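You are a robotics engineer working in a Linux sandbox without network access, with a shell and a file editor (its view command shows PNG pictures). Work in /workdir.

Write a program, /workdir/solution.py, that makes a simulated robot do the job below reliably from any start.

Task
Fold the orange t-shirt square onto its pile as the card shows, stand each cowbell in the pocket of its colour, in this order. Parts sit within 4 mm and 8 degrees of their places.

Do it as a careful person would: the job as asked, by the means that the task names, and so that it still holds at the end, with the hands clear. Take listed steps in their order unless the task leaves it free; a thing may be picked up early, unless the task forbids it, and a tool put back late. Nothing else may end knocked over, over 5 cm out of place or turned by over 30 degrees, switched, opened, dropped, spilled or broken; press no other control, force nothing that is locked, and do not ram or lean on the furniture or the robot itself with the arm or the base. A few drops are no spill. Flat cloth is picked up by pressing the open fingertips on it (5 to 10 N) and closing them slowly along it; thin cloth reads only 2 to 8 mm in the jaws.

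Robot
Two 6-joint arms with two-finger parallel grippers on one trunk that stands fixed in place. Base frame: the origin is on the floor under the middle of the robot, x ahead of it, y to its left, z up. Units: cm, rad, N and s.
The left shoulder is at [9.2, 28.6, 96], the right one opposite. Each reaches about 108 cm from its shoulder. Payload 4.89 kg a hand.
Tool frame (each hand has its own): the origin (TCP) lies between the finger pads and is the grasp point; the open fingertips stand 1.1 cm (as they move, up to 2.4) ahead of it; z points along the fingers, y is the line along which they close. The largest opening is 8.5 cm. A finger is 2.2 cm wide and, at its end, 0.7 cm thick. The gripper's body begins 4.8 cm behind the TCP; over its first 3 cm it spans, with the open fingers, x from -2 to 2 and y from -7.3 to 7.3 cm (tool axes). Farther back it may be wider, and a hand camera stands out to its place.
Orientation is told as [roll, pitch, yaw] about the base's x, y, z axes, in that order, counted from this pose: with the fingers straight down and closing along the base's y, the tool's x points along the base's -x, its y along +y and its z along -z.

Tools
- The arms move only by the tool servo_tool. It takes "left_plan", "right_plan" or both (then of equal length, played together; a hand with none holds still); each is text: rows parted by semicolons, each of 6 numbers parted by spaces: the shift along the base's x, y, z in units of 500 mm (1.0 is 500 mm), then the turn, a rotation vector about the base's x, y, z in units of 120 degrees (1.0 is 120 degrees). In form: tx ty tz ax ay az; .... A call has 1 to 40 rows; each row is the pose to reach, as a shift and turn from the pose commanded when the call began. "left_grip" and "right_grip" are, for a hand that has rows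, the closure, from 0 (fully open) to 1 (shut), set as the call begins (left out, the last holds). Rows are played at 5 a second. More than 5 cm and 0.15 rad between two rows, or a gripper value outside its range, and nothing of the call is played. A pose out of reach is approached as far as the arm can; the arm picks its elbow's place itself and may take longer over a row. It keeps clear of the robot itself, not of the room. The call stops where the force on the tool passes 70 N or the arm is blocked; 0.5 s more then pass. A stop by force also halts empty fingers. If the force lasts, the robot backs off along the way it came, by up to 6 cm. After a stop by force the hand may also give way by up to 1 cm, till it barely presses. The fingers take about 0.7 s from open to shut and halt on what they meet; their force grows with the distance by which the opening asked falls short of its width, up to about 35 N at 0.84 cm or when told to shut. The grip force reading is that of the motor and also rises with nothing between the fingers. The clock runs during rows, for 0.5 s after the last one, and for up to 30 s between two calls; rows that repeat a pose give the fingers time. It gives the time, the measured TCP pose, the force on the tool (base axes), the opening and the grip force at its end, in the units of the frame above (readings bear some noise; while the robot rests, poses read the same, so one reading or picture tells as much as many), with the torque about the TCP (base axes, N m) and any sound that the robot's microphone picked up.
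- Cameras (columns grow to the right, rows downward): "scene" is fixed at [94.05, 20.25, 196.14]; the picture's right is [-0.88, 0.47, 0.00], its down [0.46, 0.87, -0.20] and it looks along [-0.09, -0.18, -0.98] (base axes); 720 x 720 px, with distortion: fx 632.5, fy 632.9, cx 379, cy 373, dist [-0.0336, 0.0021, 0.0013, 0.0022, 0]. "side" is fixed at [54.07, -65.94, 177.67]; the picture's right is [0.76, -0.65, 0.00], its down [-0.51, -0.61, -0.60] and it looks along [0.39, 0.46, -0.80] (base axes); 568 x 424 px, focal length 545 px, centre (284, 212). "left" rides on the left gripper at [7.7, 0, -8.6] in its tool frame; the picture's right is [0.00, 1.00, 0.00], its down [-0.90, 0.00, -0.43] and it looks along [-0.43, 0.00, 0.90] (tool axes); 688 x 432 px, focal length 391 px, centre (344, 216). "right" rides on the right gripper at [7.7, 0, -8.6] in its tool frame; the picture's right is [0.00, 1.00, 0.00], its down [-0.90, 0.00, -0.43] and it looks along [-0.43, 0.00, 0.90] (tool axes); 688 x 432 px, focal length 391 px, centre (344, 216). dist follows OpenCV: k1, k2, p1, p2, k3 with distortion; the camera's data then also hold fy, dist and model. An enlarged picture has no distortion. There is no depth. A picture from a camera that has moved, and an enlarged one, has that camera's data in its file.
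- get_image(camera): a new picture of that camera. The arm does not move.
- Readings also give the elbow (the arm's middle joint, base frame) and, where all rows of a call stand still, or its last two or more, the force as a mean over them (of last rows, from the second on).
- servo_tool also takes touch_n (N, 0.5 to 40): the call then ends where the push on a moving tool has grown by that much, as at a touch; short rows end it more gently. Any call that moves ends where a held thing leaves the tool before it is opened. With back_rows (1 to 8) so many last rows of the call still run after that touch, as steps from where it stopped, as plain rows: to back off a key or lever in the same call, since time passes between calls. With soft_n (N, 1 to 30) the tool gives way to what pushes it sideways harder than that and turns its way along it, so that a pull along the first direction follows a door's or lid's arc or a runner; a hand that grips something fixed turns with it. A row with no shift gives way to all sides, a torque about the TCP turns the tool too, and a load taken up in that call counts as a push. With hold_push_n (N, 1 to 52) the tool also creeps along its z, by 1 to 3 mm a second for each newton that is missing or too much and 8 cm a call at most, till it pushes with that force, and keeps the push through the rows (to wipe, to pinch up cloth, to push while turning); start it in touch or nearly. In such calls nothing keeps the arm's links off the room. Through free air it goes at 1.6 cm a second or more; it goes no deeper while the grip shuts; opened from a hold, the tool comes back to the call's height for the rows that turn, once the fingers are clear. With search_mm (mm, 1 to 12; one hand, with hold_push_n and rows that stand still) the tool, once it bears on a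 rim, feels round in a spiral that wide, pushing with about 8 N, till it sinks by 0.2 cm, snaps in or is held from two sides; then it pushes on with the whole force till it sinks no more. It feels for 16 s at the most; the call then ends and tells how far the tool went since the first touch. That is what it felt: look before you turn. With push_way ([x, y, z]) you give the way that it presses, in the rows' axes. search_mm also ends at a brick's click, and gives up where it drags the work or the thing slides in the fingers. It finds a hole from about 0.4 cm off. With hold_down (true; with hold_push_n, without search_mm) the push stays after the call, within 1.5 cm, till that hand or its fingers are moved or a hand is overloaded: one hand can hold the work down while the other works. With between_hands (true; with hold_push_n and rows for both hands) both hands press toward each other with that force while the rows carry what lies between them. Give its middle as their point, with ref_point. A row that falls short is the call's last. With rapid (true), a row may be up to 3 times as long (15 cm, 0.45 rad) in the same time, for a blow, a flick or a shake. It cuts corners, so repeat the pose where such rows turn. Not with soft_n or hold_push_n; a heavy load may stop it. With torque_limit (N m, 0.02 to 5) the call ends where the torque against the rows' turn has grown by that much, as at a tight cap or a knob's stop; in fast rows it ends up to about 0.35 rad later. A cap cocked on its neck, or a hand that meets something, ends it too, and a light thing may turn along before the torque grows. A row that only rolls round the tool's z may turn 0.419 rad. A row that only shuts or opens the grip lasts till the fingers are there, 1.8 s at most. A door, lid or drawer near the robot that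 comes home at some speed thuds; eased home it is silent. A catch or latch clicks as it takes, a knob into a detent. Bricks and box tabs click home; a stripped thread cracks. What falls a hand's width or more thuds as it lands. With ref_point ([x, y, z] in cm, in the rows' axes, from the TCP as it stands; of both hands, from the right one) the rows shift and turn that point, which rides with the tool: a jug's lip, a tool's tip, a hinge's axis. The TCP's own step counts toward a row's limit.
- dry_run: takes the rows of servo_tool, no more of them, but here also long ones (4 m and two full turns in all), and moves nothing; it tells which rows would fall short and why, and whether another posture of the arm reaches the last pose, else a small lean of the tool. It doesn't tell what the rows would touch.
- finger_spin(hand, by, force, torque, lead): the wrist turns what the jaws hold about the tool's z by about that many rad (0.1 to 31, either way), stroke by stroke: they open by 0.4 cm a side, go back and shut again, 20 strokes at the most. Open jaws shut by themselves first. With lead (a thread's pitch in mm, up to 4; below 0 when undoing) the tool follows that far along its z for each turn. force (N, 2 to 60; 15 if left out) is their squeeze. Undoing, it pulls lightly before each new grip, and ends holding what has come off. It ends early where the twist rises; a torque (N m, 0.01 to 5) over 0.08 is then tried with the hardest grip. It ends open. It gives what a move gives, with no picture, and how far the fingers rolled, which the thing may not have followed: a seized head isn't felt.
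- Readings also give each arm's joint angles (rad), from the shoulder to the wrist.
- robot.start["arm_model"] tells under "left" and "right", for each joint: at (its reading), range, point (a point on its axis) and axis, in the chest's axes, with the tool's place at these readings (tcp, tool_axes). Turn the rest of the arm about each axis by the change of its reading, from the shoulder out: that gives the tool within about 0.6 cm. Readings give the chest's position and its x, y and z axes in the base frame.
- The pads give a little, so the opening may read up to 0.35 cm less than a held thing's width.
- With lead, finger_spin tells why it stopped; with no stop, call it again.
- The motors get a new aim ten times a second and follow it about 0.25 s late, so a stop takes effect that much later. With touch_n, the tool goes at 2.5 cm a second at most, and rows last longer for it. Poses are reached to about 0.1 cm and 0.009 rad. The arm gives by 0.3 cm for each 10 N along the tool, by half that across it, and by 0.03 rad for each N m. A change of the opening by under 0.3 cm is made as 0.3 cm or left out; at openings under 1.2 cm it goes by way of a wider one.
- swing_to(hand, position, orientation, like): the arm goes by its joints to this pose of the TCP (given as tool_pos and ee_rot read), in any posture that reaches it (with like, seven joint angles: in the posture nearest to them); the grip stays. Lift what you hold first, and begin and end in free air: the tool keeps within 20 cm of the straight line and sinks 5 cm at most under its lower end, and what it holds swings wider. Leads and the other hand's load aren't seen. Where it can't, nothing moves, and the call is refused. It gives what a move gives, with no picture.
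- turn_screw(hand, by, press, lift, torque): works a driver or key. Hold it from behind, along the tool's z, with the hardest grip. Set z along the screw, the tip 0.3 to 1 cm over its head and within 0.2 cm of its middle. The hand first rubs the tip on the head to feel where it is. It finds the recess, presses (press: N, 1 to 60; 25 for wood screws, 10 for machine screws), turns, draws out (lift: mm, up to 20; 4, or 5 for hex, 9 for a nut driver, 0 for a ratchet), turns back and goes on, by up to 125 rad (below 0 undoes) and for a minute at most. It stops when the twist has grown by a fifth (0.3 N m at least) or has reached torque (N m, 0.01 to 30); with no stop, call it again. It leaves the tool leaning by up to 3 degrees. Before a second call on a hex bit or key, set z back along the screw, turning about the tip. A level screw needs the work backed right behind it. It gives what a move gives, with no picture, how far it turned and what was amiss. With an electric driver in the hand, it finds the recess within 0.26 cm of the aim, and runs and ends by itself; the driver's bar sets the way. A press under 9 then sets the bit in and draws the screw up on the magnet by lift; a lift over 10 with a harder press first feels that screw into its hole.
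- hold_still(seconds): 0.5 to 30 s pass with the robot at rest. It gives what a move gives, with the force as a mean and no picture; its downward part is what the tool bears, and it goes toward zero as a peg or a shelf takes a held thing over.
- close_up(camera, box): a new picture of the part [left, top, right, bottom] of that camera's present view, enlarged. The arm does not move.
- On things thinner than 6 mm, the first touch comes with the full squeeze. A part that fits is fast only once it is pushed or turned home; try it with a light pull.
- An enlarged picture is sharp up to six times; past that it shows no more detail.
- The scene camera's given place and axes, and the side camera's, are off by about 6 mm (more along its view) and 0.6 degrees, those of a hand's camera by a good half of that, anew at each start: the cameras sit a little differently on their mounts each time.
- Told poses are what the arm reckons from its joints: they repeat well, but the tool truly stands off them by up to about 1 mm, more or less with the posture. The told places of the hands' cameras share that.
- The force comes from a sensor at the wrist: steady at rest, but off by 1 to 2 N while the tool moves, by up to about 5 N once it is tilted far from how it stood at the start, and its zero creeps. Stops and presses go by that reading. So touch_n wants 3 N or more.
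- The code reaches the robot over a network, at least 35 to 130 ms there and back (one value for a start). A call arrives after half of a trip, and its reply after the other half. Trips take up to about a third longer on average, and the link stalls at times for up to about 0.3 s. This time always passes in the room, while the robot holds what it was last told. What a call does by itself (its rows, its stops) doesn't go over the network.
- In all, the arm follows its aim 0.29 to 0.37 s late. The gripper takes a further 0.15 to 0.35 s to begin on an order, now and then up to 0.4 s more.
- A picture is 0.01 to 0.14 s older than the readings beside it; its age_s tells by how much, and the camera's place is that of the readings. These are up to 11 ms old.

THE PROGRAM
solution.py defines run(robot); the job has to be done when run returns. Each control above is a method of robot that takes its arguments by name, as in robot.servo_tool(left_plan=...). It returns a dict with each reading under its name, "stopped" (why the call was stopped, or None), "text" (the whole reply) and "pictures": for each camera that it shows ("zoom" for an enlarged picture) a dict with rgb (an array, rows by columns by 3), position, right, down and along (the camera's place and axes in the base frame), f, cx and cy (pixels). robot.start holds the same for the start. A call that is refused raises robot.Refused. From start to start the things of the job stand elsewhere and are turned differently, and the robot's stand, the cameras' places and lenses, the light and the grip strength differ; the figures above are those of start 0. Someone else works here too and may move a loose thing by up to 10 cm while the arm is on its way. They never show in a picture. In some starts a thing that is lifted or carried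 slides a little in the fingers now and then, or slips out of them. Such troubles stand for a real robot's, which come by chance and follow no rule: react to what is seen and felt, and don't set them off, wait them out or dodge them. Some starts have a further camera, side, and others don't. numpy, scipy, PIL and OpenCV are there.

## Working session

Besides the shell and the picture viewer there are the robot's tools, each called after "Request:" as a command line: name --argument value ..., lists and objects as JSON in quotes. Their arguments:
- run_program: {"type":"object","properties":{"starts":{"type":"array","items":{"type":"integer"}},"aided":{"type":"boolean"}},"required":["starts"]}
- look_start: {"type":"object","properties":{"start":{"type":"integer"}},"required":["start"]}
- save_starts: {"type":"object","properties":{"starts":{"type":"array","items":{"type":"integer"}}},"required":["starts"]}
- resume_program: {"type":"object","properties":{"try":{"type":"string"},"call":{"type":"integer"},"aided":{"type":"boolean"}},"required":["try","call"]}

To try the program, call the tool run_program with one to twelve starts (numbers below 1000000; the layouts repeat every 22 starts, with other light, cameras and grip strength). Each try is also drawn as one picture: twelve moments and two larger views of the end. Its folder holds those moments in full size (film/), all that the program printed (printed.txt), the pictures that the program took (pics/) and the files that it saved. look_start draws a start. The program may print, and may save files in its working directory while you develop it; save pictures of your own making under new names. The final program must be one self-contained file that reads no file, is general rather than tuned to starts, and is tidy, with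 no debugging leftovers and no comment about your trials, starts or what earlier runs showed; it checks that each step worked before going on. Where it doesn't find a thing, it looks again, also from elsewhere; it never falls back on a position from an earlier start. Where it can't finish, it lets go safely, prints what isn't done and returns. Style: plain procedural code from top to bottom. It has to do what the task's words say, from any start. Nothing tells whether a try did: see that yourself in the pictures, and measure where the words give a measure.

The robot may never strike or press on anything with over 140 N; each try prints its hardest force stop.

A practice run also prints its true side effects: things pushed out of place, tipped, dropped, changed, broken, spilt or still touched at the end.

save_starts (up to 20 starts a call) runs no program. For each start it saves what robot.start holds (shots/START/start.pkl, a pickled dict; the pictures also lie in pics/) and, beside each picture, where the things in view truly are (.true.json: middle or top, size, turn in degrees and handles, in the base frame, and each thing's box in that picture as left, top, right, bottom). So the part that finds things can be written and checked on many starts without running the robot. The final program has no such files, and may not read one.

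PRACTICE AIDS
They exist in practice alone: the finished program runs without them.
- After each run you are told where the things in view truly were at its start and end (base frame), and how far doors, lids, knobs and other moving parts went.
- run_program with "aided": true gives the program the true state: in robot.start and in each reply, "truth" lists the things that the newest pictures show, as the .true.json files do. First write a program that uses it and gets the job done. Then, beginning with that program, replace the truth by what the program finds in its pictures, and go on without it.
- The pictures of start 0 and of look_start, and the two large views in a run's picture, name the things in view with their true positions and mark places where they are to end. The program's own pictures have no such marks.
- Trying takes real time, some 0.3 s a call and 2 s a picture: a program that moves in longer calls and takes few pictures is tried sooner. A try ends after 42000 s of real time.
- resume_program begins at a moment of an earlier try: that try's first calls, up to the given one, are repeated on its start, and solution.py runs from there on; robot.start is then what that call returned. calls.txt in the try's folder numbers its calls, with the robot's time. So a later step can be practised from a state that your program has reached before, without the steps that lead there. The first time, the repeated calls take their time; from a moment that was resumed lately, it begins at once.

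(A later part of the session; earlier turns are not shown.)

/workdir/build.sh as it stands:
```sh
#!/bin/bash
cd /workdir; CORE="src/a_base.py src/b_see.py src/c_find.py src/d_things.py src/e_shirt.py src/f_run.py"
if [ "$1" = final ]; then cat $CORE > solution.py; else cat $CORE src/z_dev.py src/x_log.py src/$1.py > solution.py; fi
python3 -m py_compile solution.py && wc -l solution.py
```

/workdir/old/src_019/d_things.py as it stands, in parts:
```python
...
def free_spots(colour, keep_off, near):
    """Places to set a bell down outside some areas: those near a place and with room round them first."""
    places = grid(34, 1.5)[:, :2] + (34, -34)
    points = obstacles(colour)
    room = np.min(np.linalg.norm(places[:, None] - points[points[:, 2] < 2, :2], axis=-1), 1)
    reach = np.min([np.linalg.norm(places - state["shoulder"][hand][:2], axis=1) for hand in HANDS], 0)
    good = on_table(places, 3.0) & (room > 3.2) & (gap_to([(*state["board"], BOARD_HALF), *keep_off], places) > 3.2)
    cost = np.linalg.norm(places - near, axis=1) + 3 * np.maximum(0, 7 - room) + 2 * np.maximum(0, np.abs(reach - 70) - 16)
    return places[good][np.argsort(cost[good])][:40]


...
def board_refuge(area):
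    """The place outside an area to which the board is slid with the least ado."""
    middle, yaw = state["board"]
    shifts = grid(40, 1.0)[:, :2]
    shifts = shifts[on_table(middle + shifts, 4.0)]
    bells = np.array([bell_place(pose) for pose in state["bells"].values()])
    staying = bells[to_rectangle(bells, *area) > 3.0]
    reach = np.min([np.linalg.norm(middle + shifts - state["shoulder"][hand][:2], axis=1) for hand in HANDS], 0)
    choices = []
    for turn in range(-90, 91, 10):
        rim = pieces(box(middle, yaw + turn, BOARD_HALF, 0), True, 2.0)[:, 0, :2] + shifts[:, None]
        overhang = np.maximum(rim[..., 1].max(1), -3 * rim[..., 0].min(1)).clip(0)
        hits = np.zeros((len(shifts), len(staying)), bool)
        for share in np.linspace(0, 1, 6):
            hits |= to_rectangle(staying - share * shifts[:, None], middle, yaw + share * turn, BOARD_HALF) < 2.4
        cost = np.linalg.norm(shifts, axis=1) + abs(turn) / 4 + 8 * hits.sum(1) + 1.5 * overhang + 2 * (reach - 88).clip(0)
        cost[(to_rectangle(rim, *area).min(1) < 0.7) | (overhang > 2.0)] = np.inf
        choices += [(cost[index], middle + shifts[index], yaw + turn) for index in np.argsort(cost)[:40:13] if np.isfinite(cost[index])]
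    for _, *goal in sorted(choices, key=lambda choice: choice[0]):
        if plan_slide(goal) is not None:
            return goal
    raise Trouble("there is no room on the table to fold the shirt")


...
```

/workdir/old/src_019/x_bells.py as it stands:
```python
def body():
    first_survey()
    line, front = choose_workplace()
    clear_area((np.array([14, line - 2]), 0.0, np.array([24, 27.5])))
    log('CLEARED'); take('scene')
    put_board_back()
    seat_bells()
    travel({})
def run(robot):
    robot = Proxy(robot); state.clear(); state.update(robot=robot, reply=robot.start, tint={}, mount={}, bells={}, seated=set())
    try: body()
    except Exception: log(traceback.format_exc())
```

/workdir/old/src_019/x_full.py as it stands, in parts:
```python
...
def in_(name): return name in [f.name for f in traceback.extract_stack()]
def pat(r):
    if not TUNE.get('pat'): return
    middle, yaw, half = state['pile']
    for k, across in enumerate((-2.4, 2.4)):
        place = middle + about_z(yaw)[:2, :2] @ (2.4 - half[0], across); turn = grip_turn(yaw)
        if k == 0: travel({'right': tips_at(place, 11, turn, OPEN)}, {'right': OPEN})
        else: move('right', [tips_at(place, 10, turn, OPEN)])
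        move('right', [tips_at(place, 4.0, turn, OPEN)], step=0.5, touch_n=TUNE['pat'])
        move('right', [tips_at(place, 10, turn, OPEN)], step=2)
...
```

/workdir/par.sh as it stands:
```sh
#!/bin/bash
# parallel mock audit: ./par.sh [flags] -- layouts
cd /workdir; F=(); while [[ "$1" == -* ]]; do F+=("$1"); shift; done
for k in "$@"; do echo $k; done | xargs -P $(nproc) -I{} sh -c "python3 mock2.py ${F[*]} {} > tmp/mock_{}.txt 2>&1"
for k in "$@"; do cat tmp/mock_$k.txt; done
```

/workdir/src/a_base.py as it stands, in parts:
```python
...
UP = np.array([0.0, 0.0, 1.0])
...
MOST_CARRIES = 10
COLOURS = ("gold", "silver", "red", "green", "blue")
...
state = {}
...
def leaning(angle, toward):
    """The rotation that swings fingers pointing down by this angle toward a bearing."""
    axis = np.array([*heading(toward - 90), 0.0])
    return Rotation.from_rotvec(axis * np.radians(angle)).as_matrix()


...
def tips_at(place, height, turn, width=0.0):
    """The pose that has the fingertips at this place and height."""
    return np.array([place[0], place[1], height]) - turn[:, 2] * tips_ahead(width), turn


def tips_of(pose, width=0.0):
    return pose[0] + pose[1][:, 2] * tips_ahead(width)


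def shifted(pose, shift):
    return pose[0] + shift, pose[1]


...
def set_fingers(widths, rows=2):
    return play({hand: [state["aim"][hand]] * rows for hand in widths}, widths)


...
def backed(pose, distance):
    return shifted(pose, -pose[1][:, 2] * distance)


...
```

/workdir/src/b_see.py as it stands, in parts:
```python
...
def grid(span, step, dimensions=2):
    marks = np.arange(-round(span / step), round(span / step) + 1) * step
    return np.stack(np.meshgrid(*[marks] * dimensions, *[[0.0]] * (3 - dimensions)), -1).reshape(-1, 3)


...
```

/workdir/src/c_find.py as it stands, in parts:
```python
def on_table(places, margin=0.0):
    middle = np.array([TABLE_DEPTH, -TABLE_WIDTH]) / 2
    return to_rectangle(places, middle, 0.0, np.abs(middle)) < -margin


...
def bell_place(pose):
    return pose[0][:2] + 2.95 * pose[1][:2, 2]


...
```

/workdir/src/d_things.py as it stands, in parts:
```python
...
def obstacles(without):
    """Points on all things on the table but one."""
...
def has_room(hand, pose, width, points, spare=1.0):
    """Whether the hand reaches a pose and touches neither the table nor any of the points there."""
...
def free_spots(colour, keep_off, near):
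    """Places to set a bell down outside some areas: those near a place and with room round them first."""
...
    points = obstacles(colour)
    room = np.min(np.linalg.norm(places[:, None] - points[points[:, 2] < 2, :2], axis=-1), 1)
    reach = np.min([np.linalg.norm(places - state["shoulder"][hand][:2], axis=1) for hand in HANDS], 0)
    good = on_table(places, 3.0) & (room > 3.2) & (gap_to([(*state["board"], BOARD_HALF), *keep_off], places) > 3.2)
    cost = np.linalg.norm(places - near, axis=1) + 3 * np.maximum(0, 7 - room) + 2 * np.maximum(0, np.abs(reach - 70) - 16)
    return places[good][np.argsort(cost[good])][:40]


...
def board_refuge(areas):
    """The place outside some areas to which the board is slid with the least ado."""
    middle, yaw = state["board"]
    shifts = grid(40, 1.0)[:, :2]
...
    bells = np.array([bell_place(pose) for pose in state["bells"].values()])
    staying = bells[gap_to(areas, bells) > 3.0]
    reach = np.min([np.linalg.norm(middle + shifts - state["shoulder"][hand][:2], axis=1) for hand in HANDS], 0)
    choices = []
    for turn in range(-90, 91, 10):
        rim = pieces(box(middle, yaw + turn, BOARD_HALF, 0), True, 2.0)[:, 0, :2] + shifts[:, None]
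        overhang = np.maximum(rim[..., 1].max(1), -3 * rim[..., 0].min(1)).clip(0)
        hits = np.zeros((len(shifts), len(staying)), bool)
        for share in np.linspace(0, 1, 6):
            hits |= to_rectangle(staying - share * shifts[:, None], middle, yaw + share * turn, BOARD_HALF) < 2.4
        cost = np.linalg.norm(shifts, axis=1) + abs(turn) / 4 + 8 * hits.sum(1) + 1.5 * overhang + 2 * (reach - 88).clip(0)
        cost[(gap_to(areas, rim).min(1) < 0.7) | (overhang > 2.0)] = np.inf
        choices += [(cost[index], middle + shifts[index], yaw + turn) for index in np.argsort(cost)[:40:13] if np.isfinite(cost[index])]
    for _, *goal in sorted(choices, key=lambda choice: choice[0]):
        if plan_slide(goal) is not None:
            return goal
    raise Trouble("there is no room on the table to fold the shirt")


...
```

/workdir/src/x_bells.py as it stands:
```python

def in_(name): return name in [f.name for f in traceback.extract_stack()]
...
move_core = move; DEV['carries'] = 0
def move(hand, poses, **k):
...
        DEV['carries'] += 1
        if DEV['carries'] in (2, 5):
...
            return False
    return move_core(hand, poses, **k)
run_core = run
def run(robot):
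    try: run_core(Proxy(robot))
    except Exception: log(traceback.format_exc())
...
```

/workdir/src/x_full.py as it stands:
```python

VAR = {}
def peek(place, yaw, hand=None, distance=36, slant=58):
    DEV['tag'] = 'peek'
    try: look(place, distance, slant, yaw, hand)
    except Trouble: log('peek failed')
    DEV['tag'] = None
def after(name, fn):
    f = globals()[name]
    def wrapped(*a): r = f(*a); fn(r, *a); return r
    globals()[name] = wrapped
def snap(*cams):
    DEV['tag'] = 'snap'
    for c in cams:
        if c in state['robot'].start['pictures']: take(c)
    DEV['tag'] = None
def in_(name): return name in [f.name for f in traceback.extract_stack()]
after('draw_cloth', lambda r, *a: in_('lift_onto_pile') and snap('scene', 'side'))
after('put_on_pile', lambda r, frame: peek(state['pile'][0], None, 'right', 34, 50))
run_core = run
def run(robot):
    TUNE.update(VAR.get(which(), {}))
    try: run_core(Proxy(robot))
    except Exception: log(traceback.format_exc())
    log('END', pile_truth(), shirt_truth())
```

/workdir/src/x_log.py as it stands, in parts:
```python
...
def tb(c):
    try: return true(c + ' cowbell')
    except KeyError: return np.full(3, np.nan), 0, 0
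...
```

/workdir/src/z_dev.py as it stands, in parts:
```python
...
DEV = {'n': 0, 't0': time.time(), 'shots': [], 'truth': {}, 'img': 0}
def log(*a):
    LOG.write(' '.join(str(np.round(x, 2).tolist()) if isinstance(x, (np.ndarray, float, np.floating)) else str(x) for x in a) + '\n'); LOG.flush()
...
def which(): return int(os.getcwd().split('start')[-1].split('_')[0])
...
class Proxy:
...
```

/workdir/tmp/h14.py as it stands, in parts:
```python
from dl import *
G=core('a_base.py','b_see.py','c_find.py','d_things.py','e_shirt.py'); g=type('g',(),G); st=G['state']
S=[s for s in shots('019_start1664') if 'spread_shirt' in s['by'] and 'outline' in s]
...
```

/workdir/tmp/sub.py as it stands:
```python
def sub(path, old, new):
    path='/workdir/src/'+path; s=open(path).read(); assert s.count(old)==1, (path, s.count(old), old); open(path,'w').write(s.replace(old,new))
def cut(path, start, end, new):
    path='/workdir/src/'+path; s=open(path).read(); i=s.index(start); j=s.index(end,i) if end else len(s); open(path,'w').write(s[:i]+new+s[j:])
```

View /workdir/tmp/a.jpg

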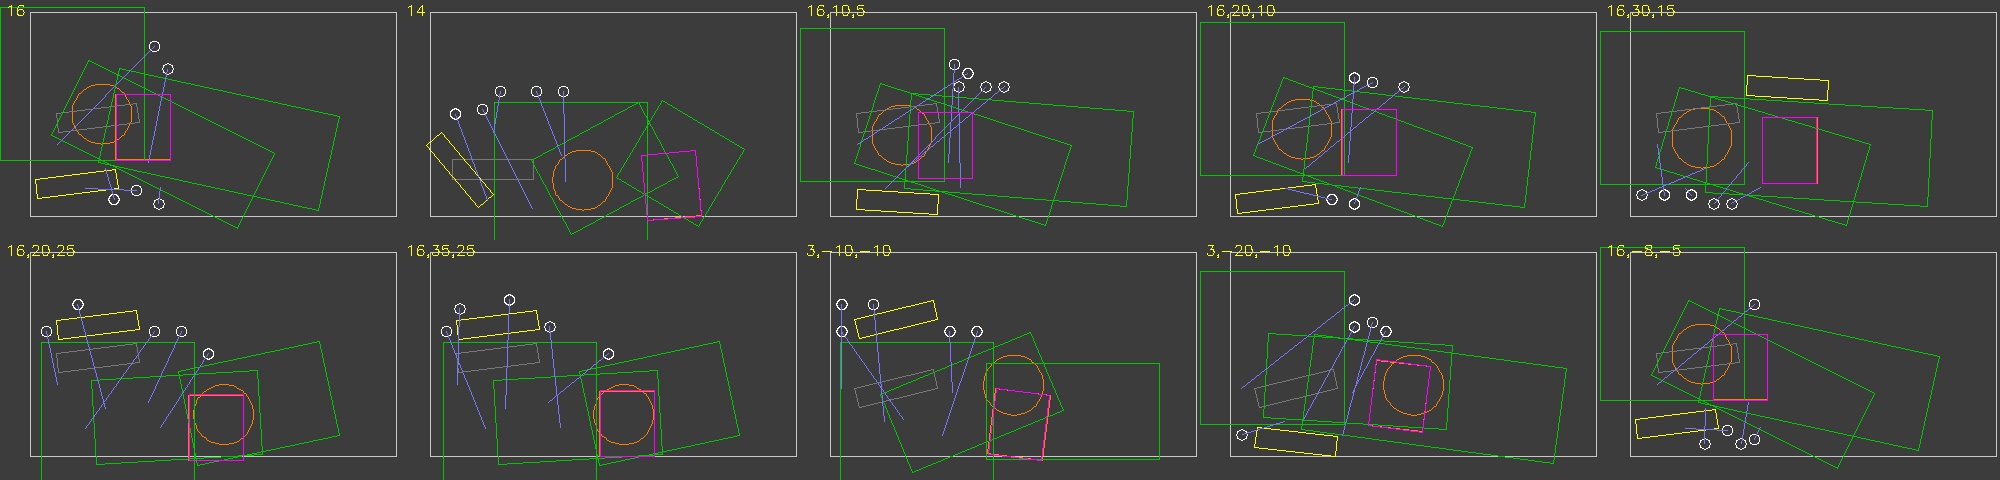

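```bash
cd /workdir; cat > tmp/ed.py <<'EOF'
from sub import *
sub('d_things.py','places = grid(34, 1.5)[:, :2] + (34, -34)','places = grid(28.5, 1.5)[:, :2] + (31.5, -29.5)')
sub('d_things.py','shifts = shifts[on_table(middle + shifts, 4.0)]','shifts = shifts[on_table(middle + shifts, 4.0) & (middle[1] + shifts[:, 1] > -46)]')
cut('x_full.py','VAR = ','def peek','VAR = {}\n')
cut('x_full.py','def pat(r)',"after('draw_cloth'",'')
cut('x_full.py','move_core = move','run_core = run','')
open('/workdir/src/x_bells.py','w').write('''
def in_(name): return name in [f.name for f in traceback.extract_stack()]
def spread_shirt(*a): pass
lay_face_down = fold_far_side = fold_in_half = put_on_pile = spread_shirt
if which() % 22 not in (16, 14):
    def fold_shirt(): pass
move_core = move; DEV['carries'] = 0
def move(hand, poses, **k):
    if sys._getframe(1).f_code.co_name == 'carry_bell' and k.get('hold') == 1 and in_('seat_bells') and not in_('set_aside'):
        DEV['carries'] += 1
        if DEV['carries'] in (2, 5):
            rng = np.random.default_rng(which() + DEV['carries']); kind = rng.integers(4)
            cut = poses[:max(1, len(poses) - (0, 1, 2, 5)[kind])]; last = cut[-1]
            tip = tips_of(last); lean = (0, 10, 15, 30)[kind]; toward = rng.uniform(0, 360)
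            end = tips_at(tip[:2] + rng.normal(0, 0.7, 2), tip[2] + 0.5, leaning(lean, toward) @ last[1])
            if not has_room(hand, end, 4.0, obstacles(min(state['bells'], key=lambda c: np.linalg.norm(bell_place(state['bells'][c]) - poses[0][0][:2]))), 0.0): end = shifted(end, UP * 1.5)
            move_core(hand, cut + [end], **k); set_fingers({hand: 4.5}, 4); move_core(hand, [backed(end, 6)]); set_fingers({hand: 0.0}, 4); log('DROPTEST', kind, tips_of(end))
            return False
    return move_core(hand, poses, **k)
run_core = run
def run(robot):
    try: run_core(Proxy(robot))
    except Exception: log(traceback.format_exc())
    log('END', *[(c, np.round(tb(c)[0], 1).tolist(), tb(c)[2]) for c in COLOURS])
''')
EOF
PYTHONPATH=tmp python3 tmp/ed.py
export OMP_NUM_THREADS=1; ./par.sh $(seq 0 21) | cut -c1-330
```

```text
== 0 sim 379 s, 324 calls, cpu 8: line -59.5 m1 front 2.6 s2.5 go re board Pl15/r15 X0/0 Pl32/r12 X12/4 X0/0 X2/0 Pl0/r0>9,0 X0/0 Pl38/r10>7,0 X0/2 PILE[-5.0, 14.0] GRIPS strain 1.0 pile [14.0, -85.0] 14 l lean 36 cam 90 r lean 0 cam 90 Pl37/r9 X0/0 X0/0 PUSH[5.0, -14.0] r38 board go si re gr bl 
== 1 sim 413 s, 348 calls, cpu 9: line -52.8 m1 front 2.6 s1.7 re gr bl board Pl15/r15 X0/0 Pl32/r12 X0/0 X0/0 X0/0 Pl0/r0 X0/0 Pl38/r10>7,0 X0/0 PILE[-5.0, 14.0] GRIPS strain 0.9 pile [14.0, -77.0] -8 l lean 36 cam 90 r lean 0 cam 90 Pl37/r9 X0/0 X0/0 PUSH[5.0, -14.0] r37 board go si re gr bl 
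== 2 sim 388 s, 324 calls, cpu 8: line -47.9 m1 front 2.6 s2.5 go si board Pl15/r15 X0/0 Pl32/r12 X10/4 X0/0 X0/0 Pl0/r0>9,0 X0/0 Pl38/r10>7,0 X0/4 PILE[-4.0, 23.0] GRIPS strain 0.9 pile [11.0, -70.0] -1 l lean 36 cam 90 r lean 0 cam 90 Pl37/r9 X0/0 X0/0 PUSH[4.0, -23.0] r38 board go si re gr bl 
== 3 sim 472 s, 387 calls, cpu 13: line -34.1 m-1 front 2.6 s2.1 go si re bl board Pl15/r15>27,-30 X0/4 Pr32/l12 X0/10 X0/0 X0/0 Pr0/l0 X0/0 Pr38/l10>7,0 X16/0 PILE[-5.0, 30.0] GRIPS strain 1.6 pile [10.0, -68.0] -7 l lean 36 cam -90 r lean 0 cam -90 Pl37/r9 X2/0 X0/0 PUSH[5.0, -30.0] r37 board go si re gr bl 
== 4 sim 385 s, 324 calls, cpu 8: line -53.0 m1 front 1.6 s9.3 gr bl board Pl15/r15 X0/0 Pl32/r12>24,15 X20/16 X0/0 X10/0 Pl0>17,0/r0>29,-30 X0/0 Pl38/r10>7,0 X0/2 PILE[-11.0, 33.0] GRIPS strain 4.2 pile [10.0, -68.0] -2 l lean 36 cam 90 r lean -9 cam 90 Pl37/r14 X0/0 X0/0 PUSH[11.0, -33.0] r37 board go si re gr bl 
== 5 sim 303 s, 260 calls, cpu 6: line -58.3 m1 front 2.6 s0.1 si re Pl15/r15 X0/0 Pl32/r12 X0/0 X0/0 X0/0 Pl0/r0 X0/0 Pl10>7,0/r38 X0/0 GRIPS strain 0.6 pile [15.0, -97.0] 9 l lean 23 cam 90 r lean 0 cam -90 Pl25/r9 X0/0 X0/0 go si re gr bl 
== 6 sim 345 s, 300 calls, cpu 8: line -52.4 m1 front 2.6 s0.1 re bl board Pl15/r15 X0/0 Pl32/r12 X0/0 X0/0 X0/0 Pl0/r0 X0/0 Pl10/r38>44,0 X0/0 GRIPS strain 0.9 pile [18.0, -92.0] 15 l lean 36 cam 90 r lean 0 cam 90 Pl37/r9 X0/0 X0/0 board go si re gr bl 
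== 7 sim 386 s, 333 calls, cpu 10: line -52.5 m1 front 2.6 s1.5 re bl board Pl15/r15 X0/0 Pl32/r12 X2/0 X0/0 X0/0 Pl0/r0 X0/0 Pl38/r10>7,0 X0/0 PILE[-6.0, 24.0] GRIPS strain 0.9 pile [12.0, -70.0] -22 l lean 36 cam 90 r lean 0 cam 90 Pl37/r9 X0/0 X0/0 PUSH[3.0, -25.0] r37 PUSH[3.0, 0.0] r37 board go si re gr bl 
== 8 sim 395 s, 331 calls, cpu 10: line -46.3 m1 front 2.6 s1.4 go re board Pl15/r15 X0/0 Pl32/r12 X0/0 X0/0 X0/0 Pl0/r0 X0/0 Pl38/r10>7,0 X0/0 PILE[-9.0, 22.0] GRIPS strain 0.6 pile [13.0, -65.0] -32 l lean 12 cam 90 r lean 12 cam 90 Pl15/r15 X0/0 X0/0 PUSH[-2.0, -22.0] r37 PUSH[10.0, -1.0] r37 board go si re gr bl 
== 9 sim 435 s, 368 calls, cpu 10: line -53.9 m1 front 1.8 s6.8 go re gr bl board Pl15/r15 X0/0 Pl32/r12>24,0 X18/12 X0/0 X10/0 Pl0>12,0/r0>23,-30 X0/0 Pl38/r10>7,0 X0/0 PILE[-8.0, 28.0] GRIPS strain 3.5 pile [10.0, -72.0] 0 l lean 36 cam 90 r lean 0 cam 90 Pl37/r9 X0/4 X0/0 PUSH[8.0, -28.0] r37 board go si re gr bl 
== 10 sim 465 s, 377 calls, cpu 10: line -41.8 m1 front 2.6 s1.7 go si re gr board Pl15>21,0/r15 X2/0 Pl32/r12 X0/0 X0/0 X0/0 Pl0/r0 X0/0 Pl38/r10>7,0 X0/0 PILE[-6.0, 28.0] GRIPS strain 0.8 pile [12.0, -60.0] -24 l lean 12 cam 90 r lean 12 cam 90 Pl15/r15 X0/0 X0/0 PUSH[2.0, -28.0] r37 PUSH[4.0, 0.0] r37 board go si re gr bl 
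== 11 sim 391 s, 324 calls, cpu 12: line -53.9 m1 front 2.6 s1.7 re bl board Pl15/r15 X0/0 Pl32/r12 X0/0 X0/0 X0/0 Pl0/r0 X0/0 Pl38/r10>7,0 X0/0 PILE[-4.0, 25.0] GRIPS strain 0.9 pile [12.0, -78.0] -9 l lean 36 cam 90 r lean 0 cam 90 Pl37/r9 X0/0 X0/0 PUSH[4.0, -25.0] r38 board go si re gr bl 
== 12 sim 395 s, 317 calls, cpu 8: line -43.5 m1 front 2.6 s1.7 re board Pl15/r15 X0/0 Pl32/r12 X0/0 X0/0 X0/0 Pl0/r0 X0/0 Pl38/r10>7,0 X0/0 PILE[-9.0, 32.0] GRIPS strain 0.6 pile [12.0, -61.0] -22 l lean 12 cam 90 r lean 12 cam 90 Pl15/r15 X0/0 X0/0 PUSH[4.0, -33.0] r37 PUSH[6.0, 1.0] r37 board go si re gr bl 
== 13 sim 474 s, 389 calls, cpu 11: line -41.2 m-1 front 2.6 s2.1 go re gr bl board Pl15/r15>10,0 X0/6 Pr32/l12 X0/2 X0/0 X0/0 Pr0/l0 X0/0 Pr38/l10>7,0 X34/0 PILE[-10.0, 12.0] GRIPS strain 15.5 pile [12.0, -77.0] 20 l lean 36 cam 90 r lean 0 cam 90 Pl37/r9 X0/0 X24/0 PUSH[10.0, -12.0] r37 board go si re gr bl 
      139 move_through:264<draw_cloth:1389<w:48<spread_shirt:1534 ['left trunk 32']
== 14 sim 503 s, 428 calls, cpu 12: line -47.0 m-1 front -1.4 s9.0 go si re gr bl board HEAP[-8. 15.] Pl15/r15>32,-29 X0/26 Pr32/l12 X0/38 X0/4 X0/22 Pr0>29,-59/l0 X0/0 Pr38>5,4/l10>22,3 X0/0 PILE[-10.0, 4.0] GRIPS strain 2.9 pile [10.0, -80.0] 5 l lean 36 cam -90 r lean -9 cam -90 Pl37/r14 X0/4 X0/2 PUSH[10.0, -4.0] r37 board g
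== 15 sim 348 s, 302 calls, cpu 10: line -54.4 m1 front 2.6 s1.7 re board Pl15/r15 X0/0 Pl32/r12 X2/0 X0/0 X0/0 Pl0/r0 X0/0 Pl38/r10>7,0 X0/0 PILE[-5.0, 21.0] GRIPS strain 0.9 pile [13.0, -81.0] 0 l lean 36 cam 90 r lean 0 cam 90 Pl37/r9 X0/0 X0/0 PUSH[5.0, -21.0] r37 board go si re gr bl 
== 16 sim 528 s, 429 calls, cpu 13: line 44.0 m1 front 0.6 s4.2 go si re gr bl board HEAP[20. 41.] Pl15/r15 X2/0 Pl32/r12 X20/0 X0/0 X6/0 Pl0>9,0/r0 X0/0 Pl38/r10>7,0 X0/0 PILE[10.0, 50.0] GRIPS strain 4.3 pile [30.0, -38.0] 0 l lean 36 cam 90 r lean 0 cam 90 Pl37/r9 X0/0 X6/0 PUSH[-10.0, -50.0] r37 board go si re gr bl 
      262 move_through:264<let_go:1383<lift_onto_pile:1771<put_on_pile:1801 ['clear 1.6 caps (5, 0)']
      264 move_through:264<travel:320<look:492<<lambda>:66 ['clear 1.2 caps (5, 0)']
== 17 sim 492 s, 386 calls, cpu 11: line -33.9 m-1 front 2.3 s3.2 go si re gr bl board Pl15>27,0/r15>17,0 X0/4 Pr32/l12 X0/14 X0/0 X0/0 Pr0>12,0/l0 X0/0 Pr38/l10>7,0 X16/0 PILE[-11.0, 28.0] GRIPS strain 0.6 pile [9.0, -66.0] 0 l lean 23 cam 90 r lean 0 cam -90 Pl25/r9 X0/0 X0/0 PUSH[11.0, -28.0] r37 board go si re gr bl 
      209 move_through:264<press_and_slide:1426<w:48<fetch_pile:1649 ['right low -2.4']
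      211 move_through:264<press_and_slide:1429<w:48<fetch_pile:1649 ['right low -2.4']
      213 move_through:264<press_and_slide:1430<w:48<fetch_pile:1649 ['right low -0.4']
== 18 sim 382 s, 324 calls, cpu 8: line -49.7 m1 front 2.6 s1.8 re gr board Pl15/r15 X2/0 Pl32/r12 X8/0 X0/0 X0/0 Pl0/r0 X0/0 Pl38/r10>7,0 X0/2 PILE[-7.0, 21.0] GRIPS strain 0.9 pile [12.0, -71.0] 0 l lean 36 cam 90 r lean 0 cam 90 Pl37/r9 X0/0 X0/0 PUSH[7.0, -21.0] r37 board go si re gr bl 
== 19 sim 424 s, 350 calls, cpu 11: line -43.8 m1 front 1.7 s7.0 re bl board Pl15/r15 X0/0 Pl32/r12>24,0 X20/12 X0/0 X10/0 Pl0>17,0/r0>23,-30 X0/0 Pl38/r10>7,0 X0/0 PILE[-5.0, 28.0] GRIPS strain 3.0 pile [13.0, -66.0] 29 l lean 36 cam 90 r lean 0 cam 90 Pl37/r9 X0/4 X0/0 PUSH[5.0, -28.0] r37 board go si re gr bl 
== 20 sim 441 s, 364 calls, cpu 13: line -47.0 m1 front 2.6 s2.4 go si bl board Pl15/r15 X0/0 Pl32/r12>18,0 X10/4 X0/0 X0/0 Pl0/r0>9,0 X0/0 Pl38/r10>7,0 X0/0 PILE[-11.0, 23.0] GRIPS strain 0.9 pile [12.0, -66.0] -6 l lean 36 cam 90 r lean 0 cam 90 Pl37/r9 X0/0 X0/0 PUSH[10.0, -24.0] r37 board go si re gr bl 
== 21 sim 399 s, 324 calls, cpu 11: line -50.9 m1 front 2.6 s1.9 go gr board Pl15/r15 X0/0 Pl32/r12 X8/0 X0/0 X0/0 Pl0/r0 X0/0 Pl38/r10>7,0 X0/0 PILE[-6.0, 19.0] GRIPS strain 0.9 pile [12.0, -72.0] 0 l lean 36 cam 90 r lean 0 cam 90 Pl37/r9 X0/0 X0/0 PUSH[6.0, -19.0] r37 board go si re gr bl 
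```

```bash
cd /workdir; ./build.sh x_bells; cp -r src old/src_020
```

```text
2036 solution.py
```

Request:
run_program --starts '[1672,1673,1675,1677,1679,1680,1682,1685,1686,1688,1691,1692]' --aided true

```text
start 1672: the program ran to its end; ended at 342 s after 147 calls; force stops 0; side effects: none; picture: runs/020_start1672/film.png
truly, at the start (base frame, cm): orange t-shirt middle [86.2, -13.4, 77.5], its own corners (two of the hem, then the upper outer ends) [[81.6, -12.6, 74.3], [85.3, -14.4, 74.1], [88.3, -21.7, 74.1], [87.4, -3.0, 74.1]], the middle of its top edge [91.7, -13.7, 74.7], 21% lying open; prize board middle [76.4, 27.4, 75.2], turned 11.0 degrees; gold cowbell middle [78.5, 1.9, 76.9], turned -111.0 degrees; silver cowbell middle [86.3, 19.3, 76.9], turned 32.0 degrees; red cowbell middle [66.8, 16.7, 76.9], turned 55.0 degrees; green cowbell middle [65.8, 28.0, 76.9], turned 83.0 degrees; blue cowbell middle [88.4, 44.9, 76.9], turned 5.0 degrees
truly, at the end (base frame, cm): orange t-shirt middle [86.2, -13.4, 77.5], its own corners (two of the hem, then the upper outer ends) [[81.6, -12.6, 74.3], [85.3, -14.4, 74.1], [88.3, -21.7, 74.1], [87.4, -3.0, 74.1]], the middle of its top edge [91.7, -13.7, 74.7], 21% lying open; prize board middle [76.4, 27.4, 75.2], turned 11.0 degrees; gold cowbell middle [78.5, 16.8, 78.7], turned -169.0 degrees; silver cowbell middle [77.4, 22.0, 78.7], turned 11.0 degrees; red cowbell middle [76.4, 27.3, 78.7], turned 11.0 degrees; green cowbell middle [75.4, 32.6, 78.7], turned 11.0 degrees; blue cowbell middle [74.4, 37.9, 78.7], turned 11.0 degrees; folded orange t-shirt middle [83.1, -49.9, 77.1], turned -76.0 degrees; folded orange t-shirt middle [84.1, -48.7, 75.0], turned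 -79.0 degrees

start 1673: the program ran to its end; ended at 275 s after 126 calls; force stops 0; side effects: none; picture: runs/020_start1673/film.png
truly, at the start (base frame, cm): orange t-shirt middle [76.8, -19.7, 77.5], its own corners (two of the hem, then the upper outer ends) [[72.2, -20.4, 74.3], [76.3, -20.9, 74.1], [81.6, -26.7, 74.1], [74.4, -9.5, 74.1]], the middle of its top edge [82.1, -18.0, 74.7], 20% lying open; prize board middle [69.3, 16.9, 75.2], turned 0.0 degrees; gold cowbell middle [61.1, 23.3, 76.9], turned -48.0 degrees; silver cowbell middle [67.9, 35.4, 76.9], turned -117.0 degrees; red cowbell middle [84.9, 13.6, 76.9], turned 25.0 degrees; green cowbell middle [59.8, 11.1, 76.9], turned 170.0 degrees; blue cowbell middle [61.1, -0.1, 76.9], turned -68.0 degrees
truly, at the end (base frame, cm): orange t-shirt middle [76.8, -19.7, 77.5], its own corners (two of the hem, then the upper outer ends) [[72.2, -20.4, 74.3], [76.3, -20.9, 74.1], [81.6, -26.7, 74.1], [74.4, -9.5, 74.1]], the middle of its top edge [82.1, -18.0, 74.7], 20% lying open; prize board middle [69.1, 17.0, 75.2], turned 1.0 degrees; gold cowbell middle [69.2, 6.1, 78.7], turned 180.0 degrees; silver cowbell middle [69.1, 11.6, 78.7], turned -180.0 degrees; red cowbell middle [69.0, 16.9, 78.7], turned 0.0 degrees; green cowbell middle [69.0, 22.4, 78.7], turned -180.0 degrees; blue cowbell middle [68.9, 27.9, 78.7], turned 0.0 degrees; folded orange t-shirt middle [69.7, -52.0, 77.1], turned -95.0 degrees; folded orange t-shirt middle [70.7, -52.2, 75.0], turned -98.0 degrees

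start 1675: the program ran to its end; ended at 339 s after 152 calls; force stops 0; side effects: none; picture: runs/020_start1675/film.png
truly, at the start (base frame, cm): orange t-shirt middle [91.6, -12.9, 77.5], its own corners (two of the hem, then the upper outer ends) [[88.0, -15.8, 74.3], [91.8, -14.2, 74.1], [99.2, -16.6, 74.1], [84.4, -5.3, 74.1]], the middle of its top edge [95.3, -8.9, 74.6], 21% lying open; prize board middle [63.4, 14.3, 75.2], turned 58.0 degrees; gold cowbell middle [57.7, 5.3, 76.9], turned -94.0 degrees; silver cowbell middle [52.7, 9.4, 76.9], turned 0.0 degrees; red cowbell middle [75.4, -0.1, 76.9], turned -14.0 degrees; green cowbell middle [50.5, 27.1, 76.9], turned -87.0 degrees; blue cowbell middle [63.0, -7.8, 76.9], turned 117.0 degrees
truly, at the end (base frame, cm): orange t-shirt middle [91.6, -12.9, 77.5], its own corners (two of the hem, then the upper outer ends) [[88.0, -15.8, 74.3], [91.8, -14.2, 74.1], [99.2, -16.6, 74.1], [84.4, -5.3, 74.1]], the middle of its top edge [95.3, -8.9, 74.6], 21% lying open; prize board middle [64.4, 13.5, 75.2], turned 57.0 degrees; gold cowbell middle [73.5, 7.6, 78.7], turned -123.0 degrees; silver cowbell middle [69.0, 10.5, 78.7], turned -123.0 degrees; red cowbell middle [64.5, 13.5, 78.7], turned -123.0 degrees; green cowbell middle [59.9, 16.4, 78.7], turned -124.0 degrees; blue cowbell middle [55.4, 19.4, 78.7], turned 57.0 degrees

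start 1677: the program ran to its end; ended at 370 s after 151 calls; force stops 0; side effects: prize green on the floor; picture: runs/020_start1677/film.png
truly, at the start (base frame, cm): orange t-shirt middle [74.5, -2.8, 77.5], its own corners (two of the hem, then the upper outer ends) [[69.9, -3.0, 74.3], [73.9, -4.0, 74.1], [78.4, -10.4, 74.1], [73.4, 7.6, 74.1]], the middle of its top edge [79.9, -1.9, 74.7], 21% lying open; prize board middle [63.3, 40.1, 75.2], turned 1.0 degrees; gold cowbell middle [55.4, 44.8, 76.9], turned 109.0 degrees; silver cowbell middle [75.2, 27.4, 76.9], turned 22.0 degrees; red cowbell middle [69.7, 12.4, 76.9], turned -128.0 degrees; green cowbell middle [56.0, 36.6, 76.9], turned 35.0 degrees; blue cowbell middle [82.1, 30.9, 76.9], turned -131.0 degrees
truly, at the end (base frame, cm): orange t-shirt middle [74.5, -2.8, 77.5], its own corners (two of the hem, then the upper outer ends) [[69.9, -3.0, 74.3], [73.9, -4.0, 74.1], [78.4, -10.4, 74.1], [73.4, 7.6, 74.1]], the middle of its top edge [79.9, -1.9, 74.7], 21% lying open; prize board middle [63.3, 40.1, 75.2], turned 1.0 degrees; gold cowbell middle [63.5, 29.4, 78.7], turned -179.0 degrees; silver cowbell middle [63.4, 34.8, 78.7], turned 1.0 degrees; red cowbell middle [63.2, 40.1, 78.7], turned -179.0 degrees; green cowbell middle [19.6, 34.8, 1.6], turned 174.0 degrees; blue cowbell middle [63.0, 50.9, 78.7], turned -179.0 degrees; folded orange t-shirt middle [67.8, -37.6, 77.1], turned -81.0 degrees; folded orange t-shirt middle [68.9, -36.5, 75.0], turned -84.0 degrees
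Stopped, because these cowbells cannot be found, taken or seated: green. Not done: standing the cowbells in their pockets.

start 1679: the program ran to its end; ended at 478 s after 194 calls; force stops 0; side effects: none; picture: runs/020_start1679/film.png
truly, at the start (base frame, cm): orange t-shirt middle [74.1, -12.5, 77.5], its own corners (two of the hem, then the upper outer ends) [[69.7, -13.7, 74.3], [73.8, -13.8, 74.1], [79.7, -19.0, 74.1], [70.7, -2.6, 74.1]], the middle of its top edge [79.2, -10.3, 74.6], 21% lying open; prize board middle [70.2, 25.1, 75.2], turned -1.0 degrees; gold cowbell middle [92.6, 25.6, 76.9], turned 35.0 degrees; silver cowbell middle [83.5, 22.9, 76.9], turned -51.0 degrees; red cowbell middle [78.3, 9.7, 76.9], turned 32.0 degrees; green cowbell middle [61.3, 38.2, 76.9], turned -125.0 degrees; blue cowbell middle [66.1, -1.4, 76.9], turned -119.0 degrees
truly, at the end (base frame, cm): orange t-shirt middle [74.1, -12.5, 77.5], its own corners (two of the hem, then the upper outer ends) [[69.7, -13.7, 74.3], [73.8, -13.8, 74.1], [79.7, -19.0, 74.1], [70.7, -2.6, 74.1]], the middle of its top edge [79.2, -10.3, 74.6], 21% lying open; prize board middle [70.2, 25.1, 75.2], turned -1.0 degrees; gold cowbell middle [69.9, 14.3, 78.7], turned -2.0 degrees; silver cowbell middle [70.1, 19.8, 78.7], turned -1.0 degrees; red cowbell middle [70.1, 25.2, 78.7], turned -1.0 degrees; green cowbell middle [70.5, 30.0, 79.1], turned -179.0 degrees; blue cowbell middle [70.5, 36.0, 78.7], turned 179.0 degrees; folded orange t-shirt middle [75.6, -47.4, 77.1], turned -112.0 degrees; folded orange t-shirt middle [76.6, -47.0, 75.0], turned -114.0 degrees
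Stopped, because these cowbells cannot be found, taken or seated: green. Not done: standing the cowbells in their pockets.

start 1680: the program ran to its end; ended at 336 s after 144 calls; force stops 0; side effects: none; picture: runs/020_start1680/film.png
truly, at the start (base frame, cm): orange t-shirt middle [64.6, -19.6, 77.5], its own corners (two of the hem, then the upper outer ends) [[60.1, -20.9, 74.3], [64.3, -20.9, 74.1], [70.2, -26.0, 74.1], [61.0, -9.8, 74.1]], the middle of its top edge [69.6, -17.4, 74.6], 21% lying open; prize board middle [83.6, 5.0, 75.2], turned 177.0 degrees; gold cowbell middle [63.2, 13.1, 76.9], turned 7.0 degrees; silver cowbell middle [66.1, 29.5, 76.9], turned -151.0 degrees; red cowbell middle [66.7, 6.0, 76.9], turned -137.0 degrees; green cowbell middle [59.1, 25.0, 76.9], turned 136.0 degrees; blue cowbell middle [65.5, 35.7, 76.9], turned 121.0 degrees; folded orange t-shirt middle [71.9, -50.5, 77.1], turned -119.0 degrees
truly, at the end (base frame, cm): orange t-shirt middle [64.6, -19.6, 77.5], its own corners (two of the hem, then the upper outer ends) [[60.1, -20.9, 74.3], [64.3, -20.9, 74.1], [70.2, -26.0, 74.1], [61.0, -9.8, 74.1]], the middle of its top edge [69.6, -17.4, 74.6], 21% lying open; prize board middle [83.6, 5.0, 75.2], turned 177.0 degrees; gold cowbell middle [84.2, 15.8, 78.7], turned -4.0 degrees; silver cowbell middle [83.9, 10.5, 78.7], turned 177.0 degrees; red cowbell middle [83.7, 5.0, 78.7], turned -3.0 degrees; green cowbell middle [83.4, -0.4, 78.7], turned -4.0 degrees; blue cowbell middle [83.1, -5.7, 78.7], turned -3.0 degrees; folded orange t-shirt middle [71.9, -50.5, 77.1], turned -119.0 degrees; folded orange t-shirt middle [72.8, -50.1, 75.0], turned -122.0 degrees

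start 1682: the program ran to its end; ended at 398 s after 168 calls; force stops 0; side effects: none; picture: runs/020_start1682/film.png
truly, at the start (base frame, cm): orange t-shirt middle [75.8, -35.7, 77.5], its own corners (two of the hem, then the upper outer ends) [[71.4, -34.6, 74.3], [74.9, -36.7, 74.1], [77.6, -44.1, 74.1], [77.6, -25.4, 74.1]], the middle of its top edge [81.3, -36.2, 74.7], 21% lying open; prize board middle [85.7, -7.5, 75.2], turned -155.0 degrees; gold cowbell middle [59.0, -8.0, 76.9], turned 173.0 degrees; silver cowbell middle [69.8, 1.5, 76.9], turned 20.0 degrees; red cowbell middle [67.3, -9.2, 76.9], turned -58.0 degrees; green cowbell middle [65.9, 13.8, 76.9], turned -91.0 degrees; blue cowbell middle [57.4, 23.1, 76.9], turned -133.0 degrees; folded orange t-shirt middle [70.9, -59.8, 77.1], turned -111.0 degrees; folded orange t-shirt middle [71.8, -59.5, 75.0], turned -113.0 degrees
truly, at the end (base frame, cm): orange t-shirt middle [75.9, -35.1, 76.8], its own corners (two of the hem, then the upper outer ends) [[71.2, -34.6, 74.3], [74.9, -36.6, 74.1], [77.6, -44.1, 74.1], [77.6, -25.4, 74.1]], the middle of its top edge [81.5, -36.1, 74.7], 21% lying open; prize board middle [85.7, -7.5, 75.2], turned -155.0 degrees; gold cowbell middle [81.1, 2.3, 78.7], turned 25.0 degrees; silver cowbell middle [83.4, -2.6, 78.7], turned 25.0 degrees; red cowbell middle [85.6, -7.5, 78.7], turned 25.0 degrees; green cowbell middle [87.9, -12.2, 78.7], turned -155.0 degrees; blue cowbell middle [90.3, -17.3, 78.7], turned -155.0 degrees; folded orange t-shirt middle [70.9, -59.8, 77.1], turned -111.0 degrees; folded orange t-shirt middle [71.8, -59.5, 75.0], turned -113.0 degrees

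start 1685: the program ran to its end; ended at 328 s after 137 calls; force stops 0; side effects: none; picture: runs/020_start1685/film.png
truly, at the start (base frame, cm): orange t-shirt middle [87.7, -16.1, 77.5], its own corners (two of the hem, then the upper outer ends) [[84.4, -19.3, 74.3], [88.0, -17.4, 74.1], [95.7, -19.2, 74.1], [80.0, -9.0, 74.1]], the middle of its top edge [91.2, -11.8, 74.7], 21% lying open; prize board middle [48.7, 16.9, 75.2], turned 140.0 degrees; gold cowbell middle [65.8, -3.4, 76.9], turned -101.0 degrees; silver cowbell middle [37.3, 20.0, 76.9], turned 57.0 degrees; red cowbell middle [62.8, 16.5, 76.9], turned -99.0 degrees; green cowbell middle [46.7, 0.4, 76.9], turned 129.0 degrees; blue cowbell middle [73.6, -1.2, 76.9], turned -50.0 degrees
truly, at the end (base frame, cm): orange t-shirt middle [87.7, -16.1, 77.5], its own corners (two of the hem, then the upper outer ends) [[84.4, -19.3, 74.3], [88.0, -17.4, 74.1], [95.7, -19.2, 74.1], [80.0, -9.0, 74.1]], the middle of its top edge [91.2, -11.8, 74.7], 21% lying open; prize board middle [48.7, 16.9, 75.2], turned 140.0 degrees; gold cowbell middle [55.7, 25.1, 78.7], turned -39.0 degrees; silver cowbell middle [52.1, 21.0, 78.7], turned 140.0 degrees; red cowbell middle [48.7, 17.0, 78.7], turned -39.0 degrees; green cowbell middle [45.3, 12.8, 78.7], turned -39.0 degrees; blue cowbell middle [41.7, 8.7, 78.7], turned -40.0 degrees

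start 1686: the program ran to its end; ended at 511 s after 214 calls; force stops 0; side effects: none; picture: runs/020_start1686/film.png
truly, at the start (base frame, cm): orange t-shirt middle [77.0, 26.1, 77.5], its own corners (two of the hem, then the upper outer ends) [[75.5, 21.8, 74.3], [77.8, 25.2, 74.1], [85.4, 27.1, 74.1], [66.8, 28.7, 74.1]], the middle of its top edge [78.0, 31.6, 74.6], 20% lying open; prize board middle [42.4, 54.4, 75.2], turned 45.0 degrees; gold cowbell middle [42.5, 35.9, 76.9], turned 78.0 degrees; silver cowbell middle [51.3, 62.9, 76.9], turned 27.0 degrees; red cowbell middle [56.7, 34.7, 76.9], turned -162.0 degrees; green cowbell middle [33.9, 48.6, 76.9], turned -80.0 degrees; blue cowbell middle [61.9, 41.6, 76.9], turned -4.0 degrees
truly, at the end (base frame, cm): orange t-shirt middle [77.0, 26.1, 77.5], its own corners (two of the hem, then the upper outer ends) [[75.5, 21.8, 74.3], [77.8, 25.2, 74.1], [85.4, 27.1, 74.1], [66.8, 28.7, 74.1]], the middle of its top edge [78.0, 31.6, 74.6], 20% lying open; prize board middle [42.4, 54.5, 75.2], turned 46.0 degrees; gold cowbell middle [50.1, 47.0, 78.7], turned 47.0 degrees; silver cowbell middle [46.4, 50.8, 78.7], turned 45.0 degrees; red cowbell middle [42.4, 54.3, 78.7], turned -133.0 degrees; green cowbell middle [37.7, 44.3, 75.1], turned -42.0 degrees; blue cowbell middle [71.6, 62.5, 76.9], turned -1.0 degrees
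Stopped, because an arm cannot get to where it is needed. Not done: standing the cowbells in their pockets.

start 1688: the program ran to its end; ended at 559 s after 240 calls; force stops 0; side effects: none; picture: runs/020_start1688/film.png
truly, at the start (base frame, cm): orange t-shirt middle [76.6, -74.6, 77.5], its own corners (two of the hem, then the upper outer ends) [[73.4, -77.8, 74.3], [77.0, -75.8, 74.1], [84.7, -77.4, 74.1], [68.8, -67.7, 74.1]], the middle of its top edge [80.0, -70.1, 74.6], 21% lying open; prize board middle [60.2, -31.5, 75.2], turned -128.0 degrees; gold cowbell middle [58.7, -62.6, 76.9], turned 71.0 degrees; silver cowbell middle [40.9, -45.3, 76.9], turned 114.0 degrees; red cowbell middle [61.7, -53.8, 76.9], turned -160.0 degrees; green cowbell middle [44.5, -28.5, 76.9], turned 168.0 degrees; blue cowbell middle [50.2, -45.2, 76.9], turned -121.0 degrees
truly, at the end (base frame, cm): orange t-shirt middle [76.6, -74.6, 77.5], its own corners (two of the hem, then the upper outer ends) [[73.4, -77.8, 74.3], [77.0, -75.8, 74.1], [84.7, -77.4, 74.1], [68.8, -67.7, 74.1]], the middle of its top edge [80.0, -70.1, 74.6], 21% lying open; prize board middle [60.1, -31.6, 75.2], turned -129.0 degrees; gold cowbell middle [51.6, -24.8, 78.7], turned 51.0 degrees; silver cowbell middle [55.8, -28.2, 78.7], turned 51.0 degrees; red cowbell middle [60.1, -31.5, 78.7], turned -130.0 degrees; green cowbell middle [64.3, -34.9, 78.7], turned -130.0 degrees; blue cowbell middle [68.5, -38.4, 78.7], turned -130.0 degrees

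start 1691: the program ran to its end; ended at 277 s after 126 calls; force stops 0; side effects: none; picture: runs/020_start1691/film.png
truly, at the start (base frame, cm): orange t-shirt middle [82.9, -23.1, 77.5], its own corners (two of the hem, then the upper outer ends) [[78.3, -23.5, 74.3], [82.4, -24.3, 74.1], [87.2, -30.5, 74.1], [81.3, -12.8, 74.1]], the middle of its top edge [88.3, -21.9, 74.6], 21% lying open; prize board middle [84.9, 6.6, 75.2], turned 177.0 degrees; gold cowbell middle [91.7, 27.7, 76.9], turned 117.0 degrees; silver cowbell middle [74.0, 26.4, 76.9], turned 100.0 degrees; red cowbell middle [72.8, -3.2, 76.9], turned -115.0 degrees; green cowbell middle [75.7, 17.9, 76.9], turned 102.0 degrees; blue cowbell middle [71.4, 3.6, 76.9], turned 55.0 degrees
truly, at the end (base frame, cm): orange t-shirt middle [82.9, -23.1, 77.5], its own corners (two of the hem, then the upper outer ends) [[78.3, -23.5, 74.3], [82.4, -24.3, 74.1], [87.2, -30.5, 74.1], [81.3, -12.8, 74.1]], the middle of its top edge [88.3, -21.9, 74.6], 21% lying open; prize board middle [84.9, 6.1, 75.2], turned 177.0 degrees; gold cowbell middle [85.4, 17.0, 78.7], turned 177.0 degrees; silver cowbell middle [85.1, 11.5, 78.7], turned 176.0 degrees; red cowbell middle [84.8, 6.3, 78.7], turned -3.0 degrees; green cowbell middle [84.5, 0.7, 78.7], turned -2.0 degrees; blue cowbell middle [84.3, -4.6, 78.7], turned 177.0 degrees

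start 1692: the program ran to its end; ended at 302 s after 131 calls; force stops 0; side effects: none; picture: runs/020_start1692/film.png
truly, at the start (base frame, cm): orange t-shirt middle [82.1, -24.0, 77.5], its own corners (two of the hem, then the upper outer ends) [[77.5, -23.3, 74.3], [81.3, -25.0, 74.1], [84.5, -32.2, 74.1], [83.0, -13.6, 74.1]], the middle of its top edge [87.6, -24.1, 74.6], 21% lying open; prize board middle [78.8, 17.3, 75.2], turned 1.0 degrees; gold cowbell middle [67.8, 18.3, 76.9], turned -176.0 degrees; silver cowbell middle [81.0, -7.8, 76.9], turned 159.0 degrees; red cowbell middle [91.0, 23.7, 76.9], turned 80.0 degrees; green cowbell middle [69.4, 30.1, 76.9], turned -70.0 degrees; blue cowbell middle [71.2, -0.1, 76.9], turned -5.0 degrees; folded orange t-shirt middle [82.9, -50.8, 77.1], turned -93.0 degrees; folded orange t-shirt middle [83.9, -50.8, 75.0], turned -96.0 degrees
truly, at the end (base frame, cm): orange t-shirt middle [82.1, -24.0, 77.5], its own corners (two of the hem, then the upper outer ends) [[77.5, -23.3, 74.3], [81.3, -25.0, 74.1], [84.5, -32.2, 74.1], [83.0, -13.6, 74.1]], the middle of its top edge [87.6, -24.1, 74.6], 21% lying open; prize board middle [78.8, 17.3, 75.2], turned 1.0 degrees; gold cowbell middle [78.9, 6.5, 78.7], turned -179.0 degrees; silver cowbell middle [78.8, 11.9, 78.7], turned 1.0 degrees; red cowbell middle [78.7, 17.4, 78.7], turned 1.0 degrees; green cowbell middle [78.7, 22.7, 78.7], turned 1.0 degrees; blue cowbell middle [78.5, 28.1, 78.7], turned 0.0 degrees; folded orange t-shirt middle [82.9, -50.8, 77.1], turned -93.0 degrees; folded orange t-shirt middle [83.9, -50.8, 75.0], turned -96.0 degrees
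```

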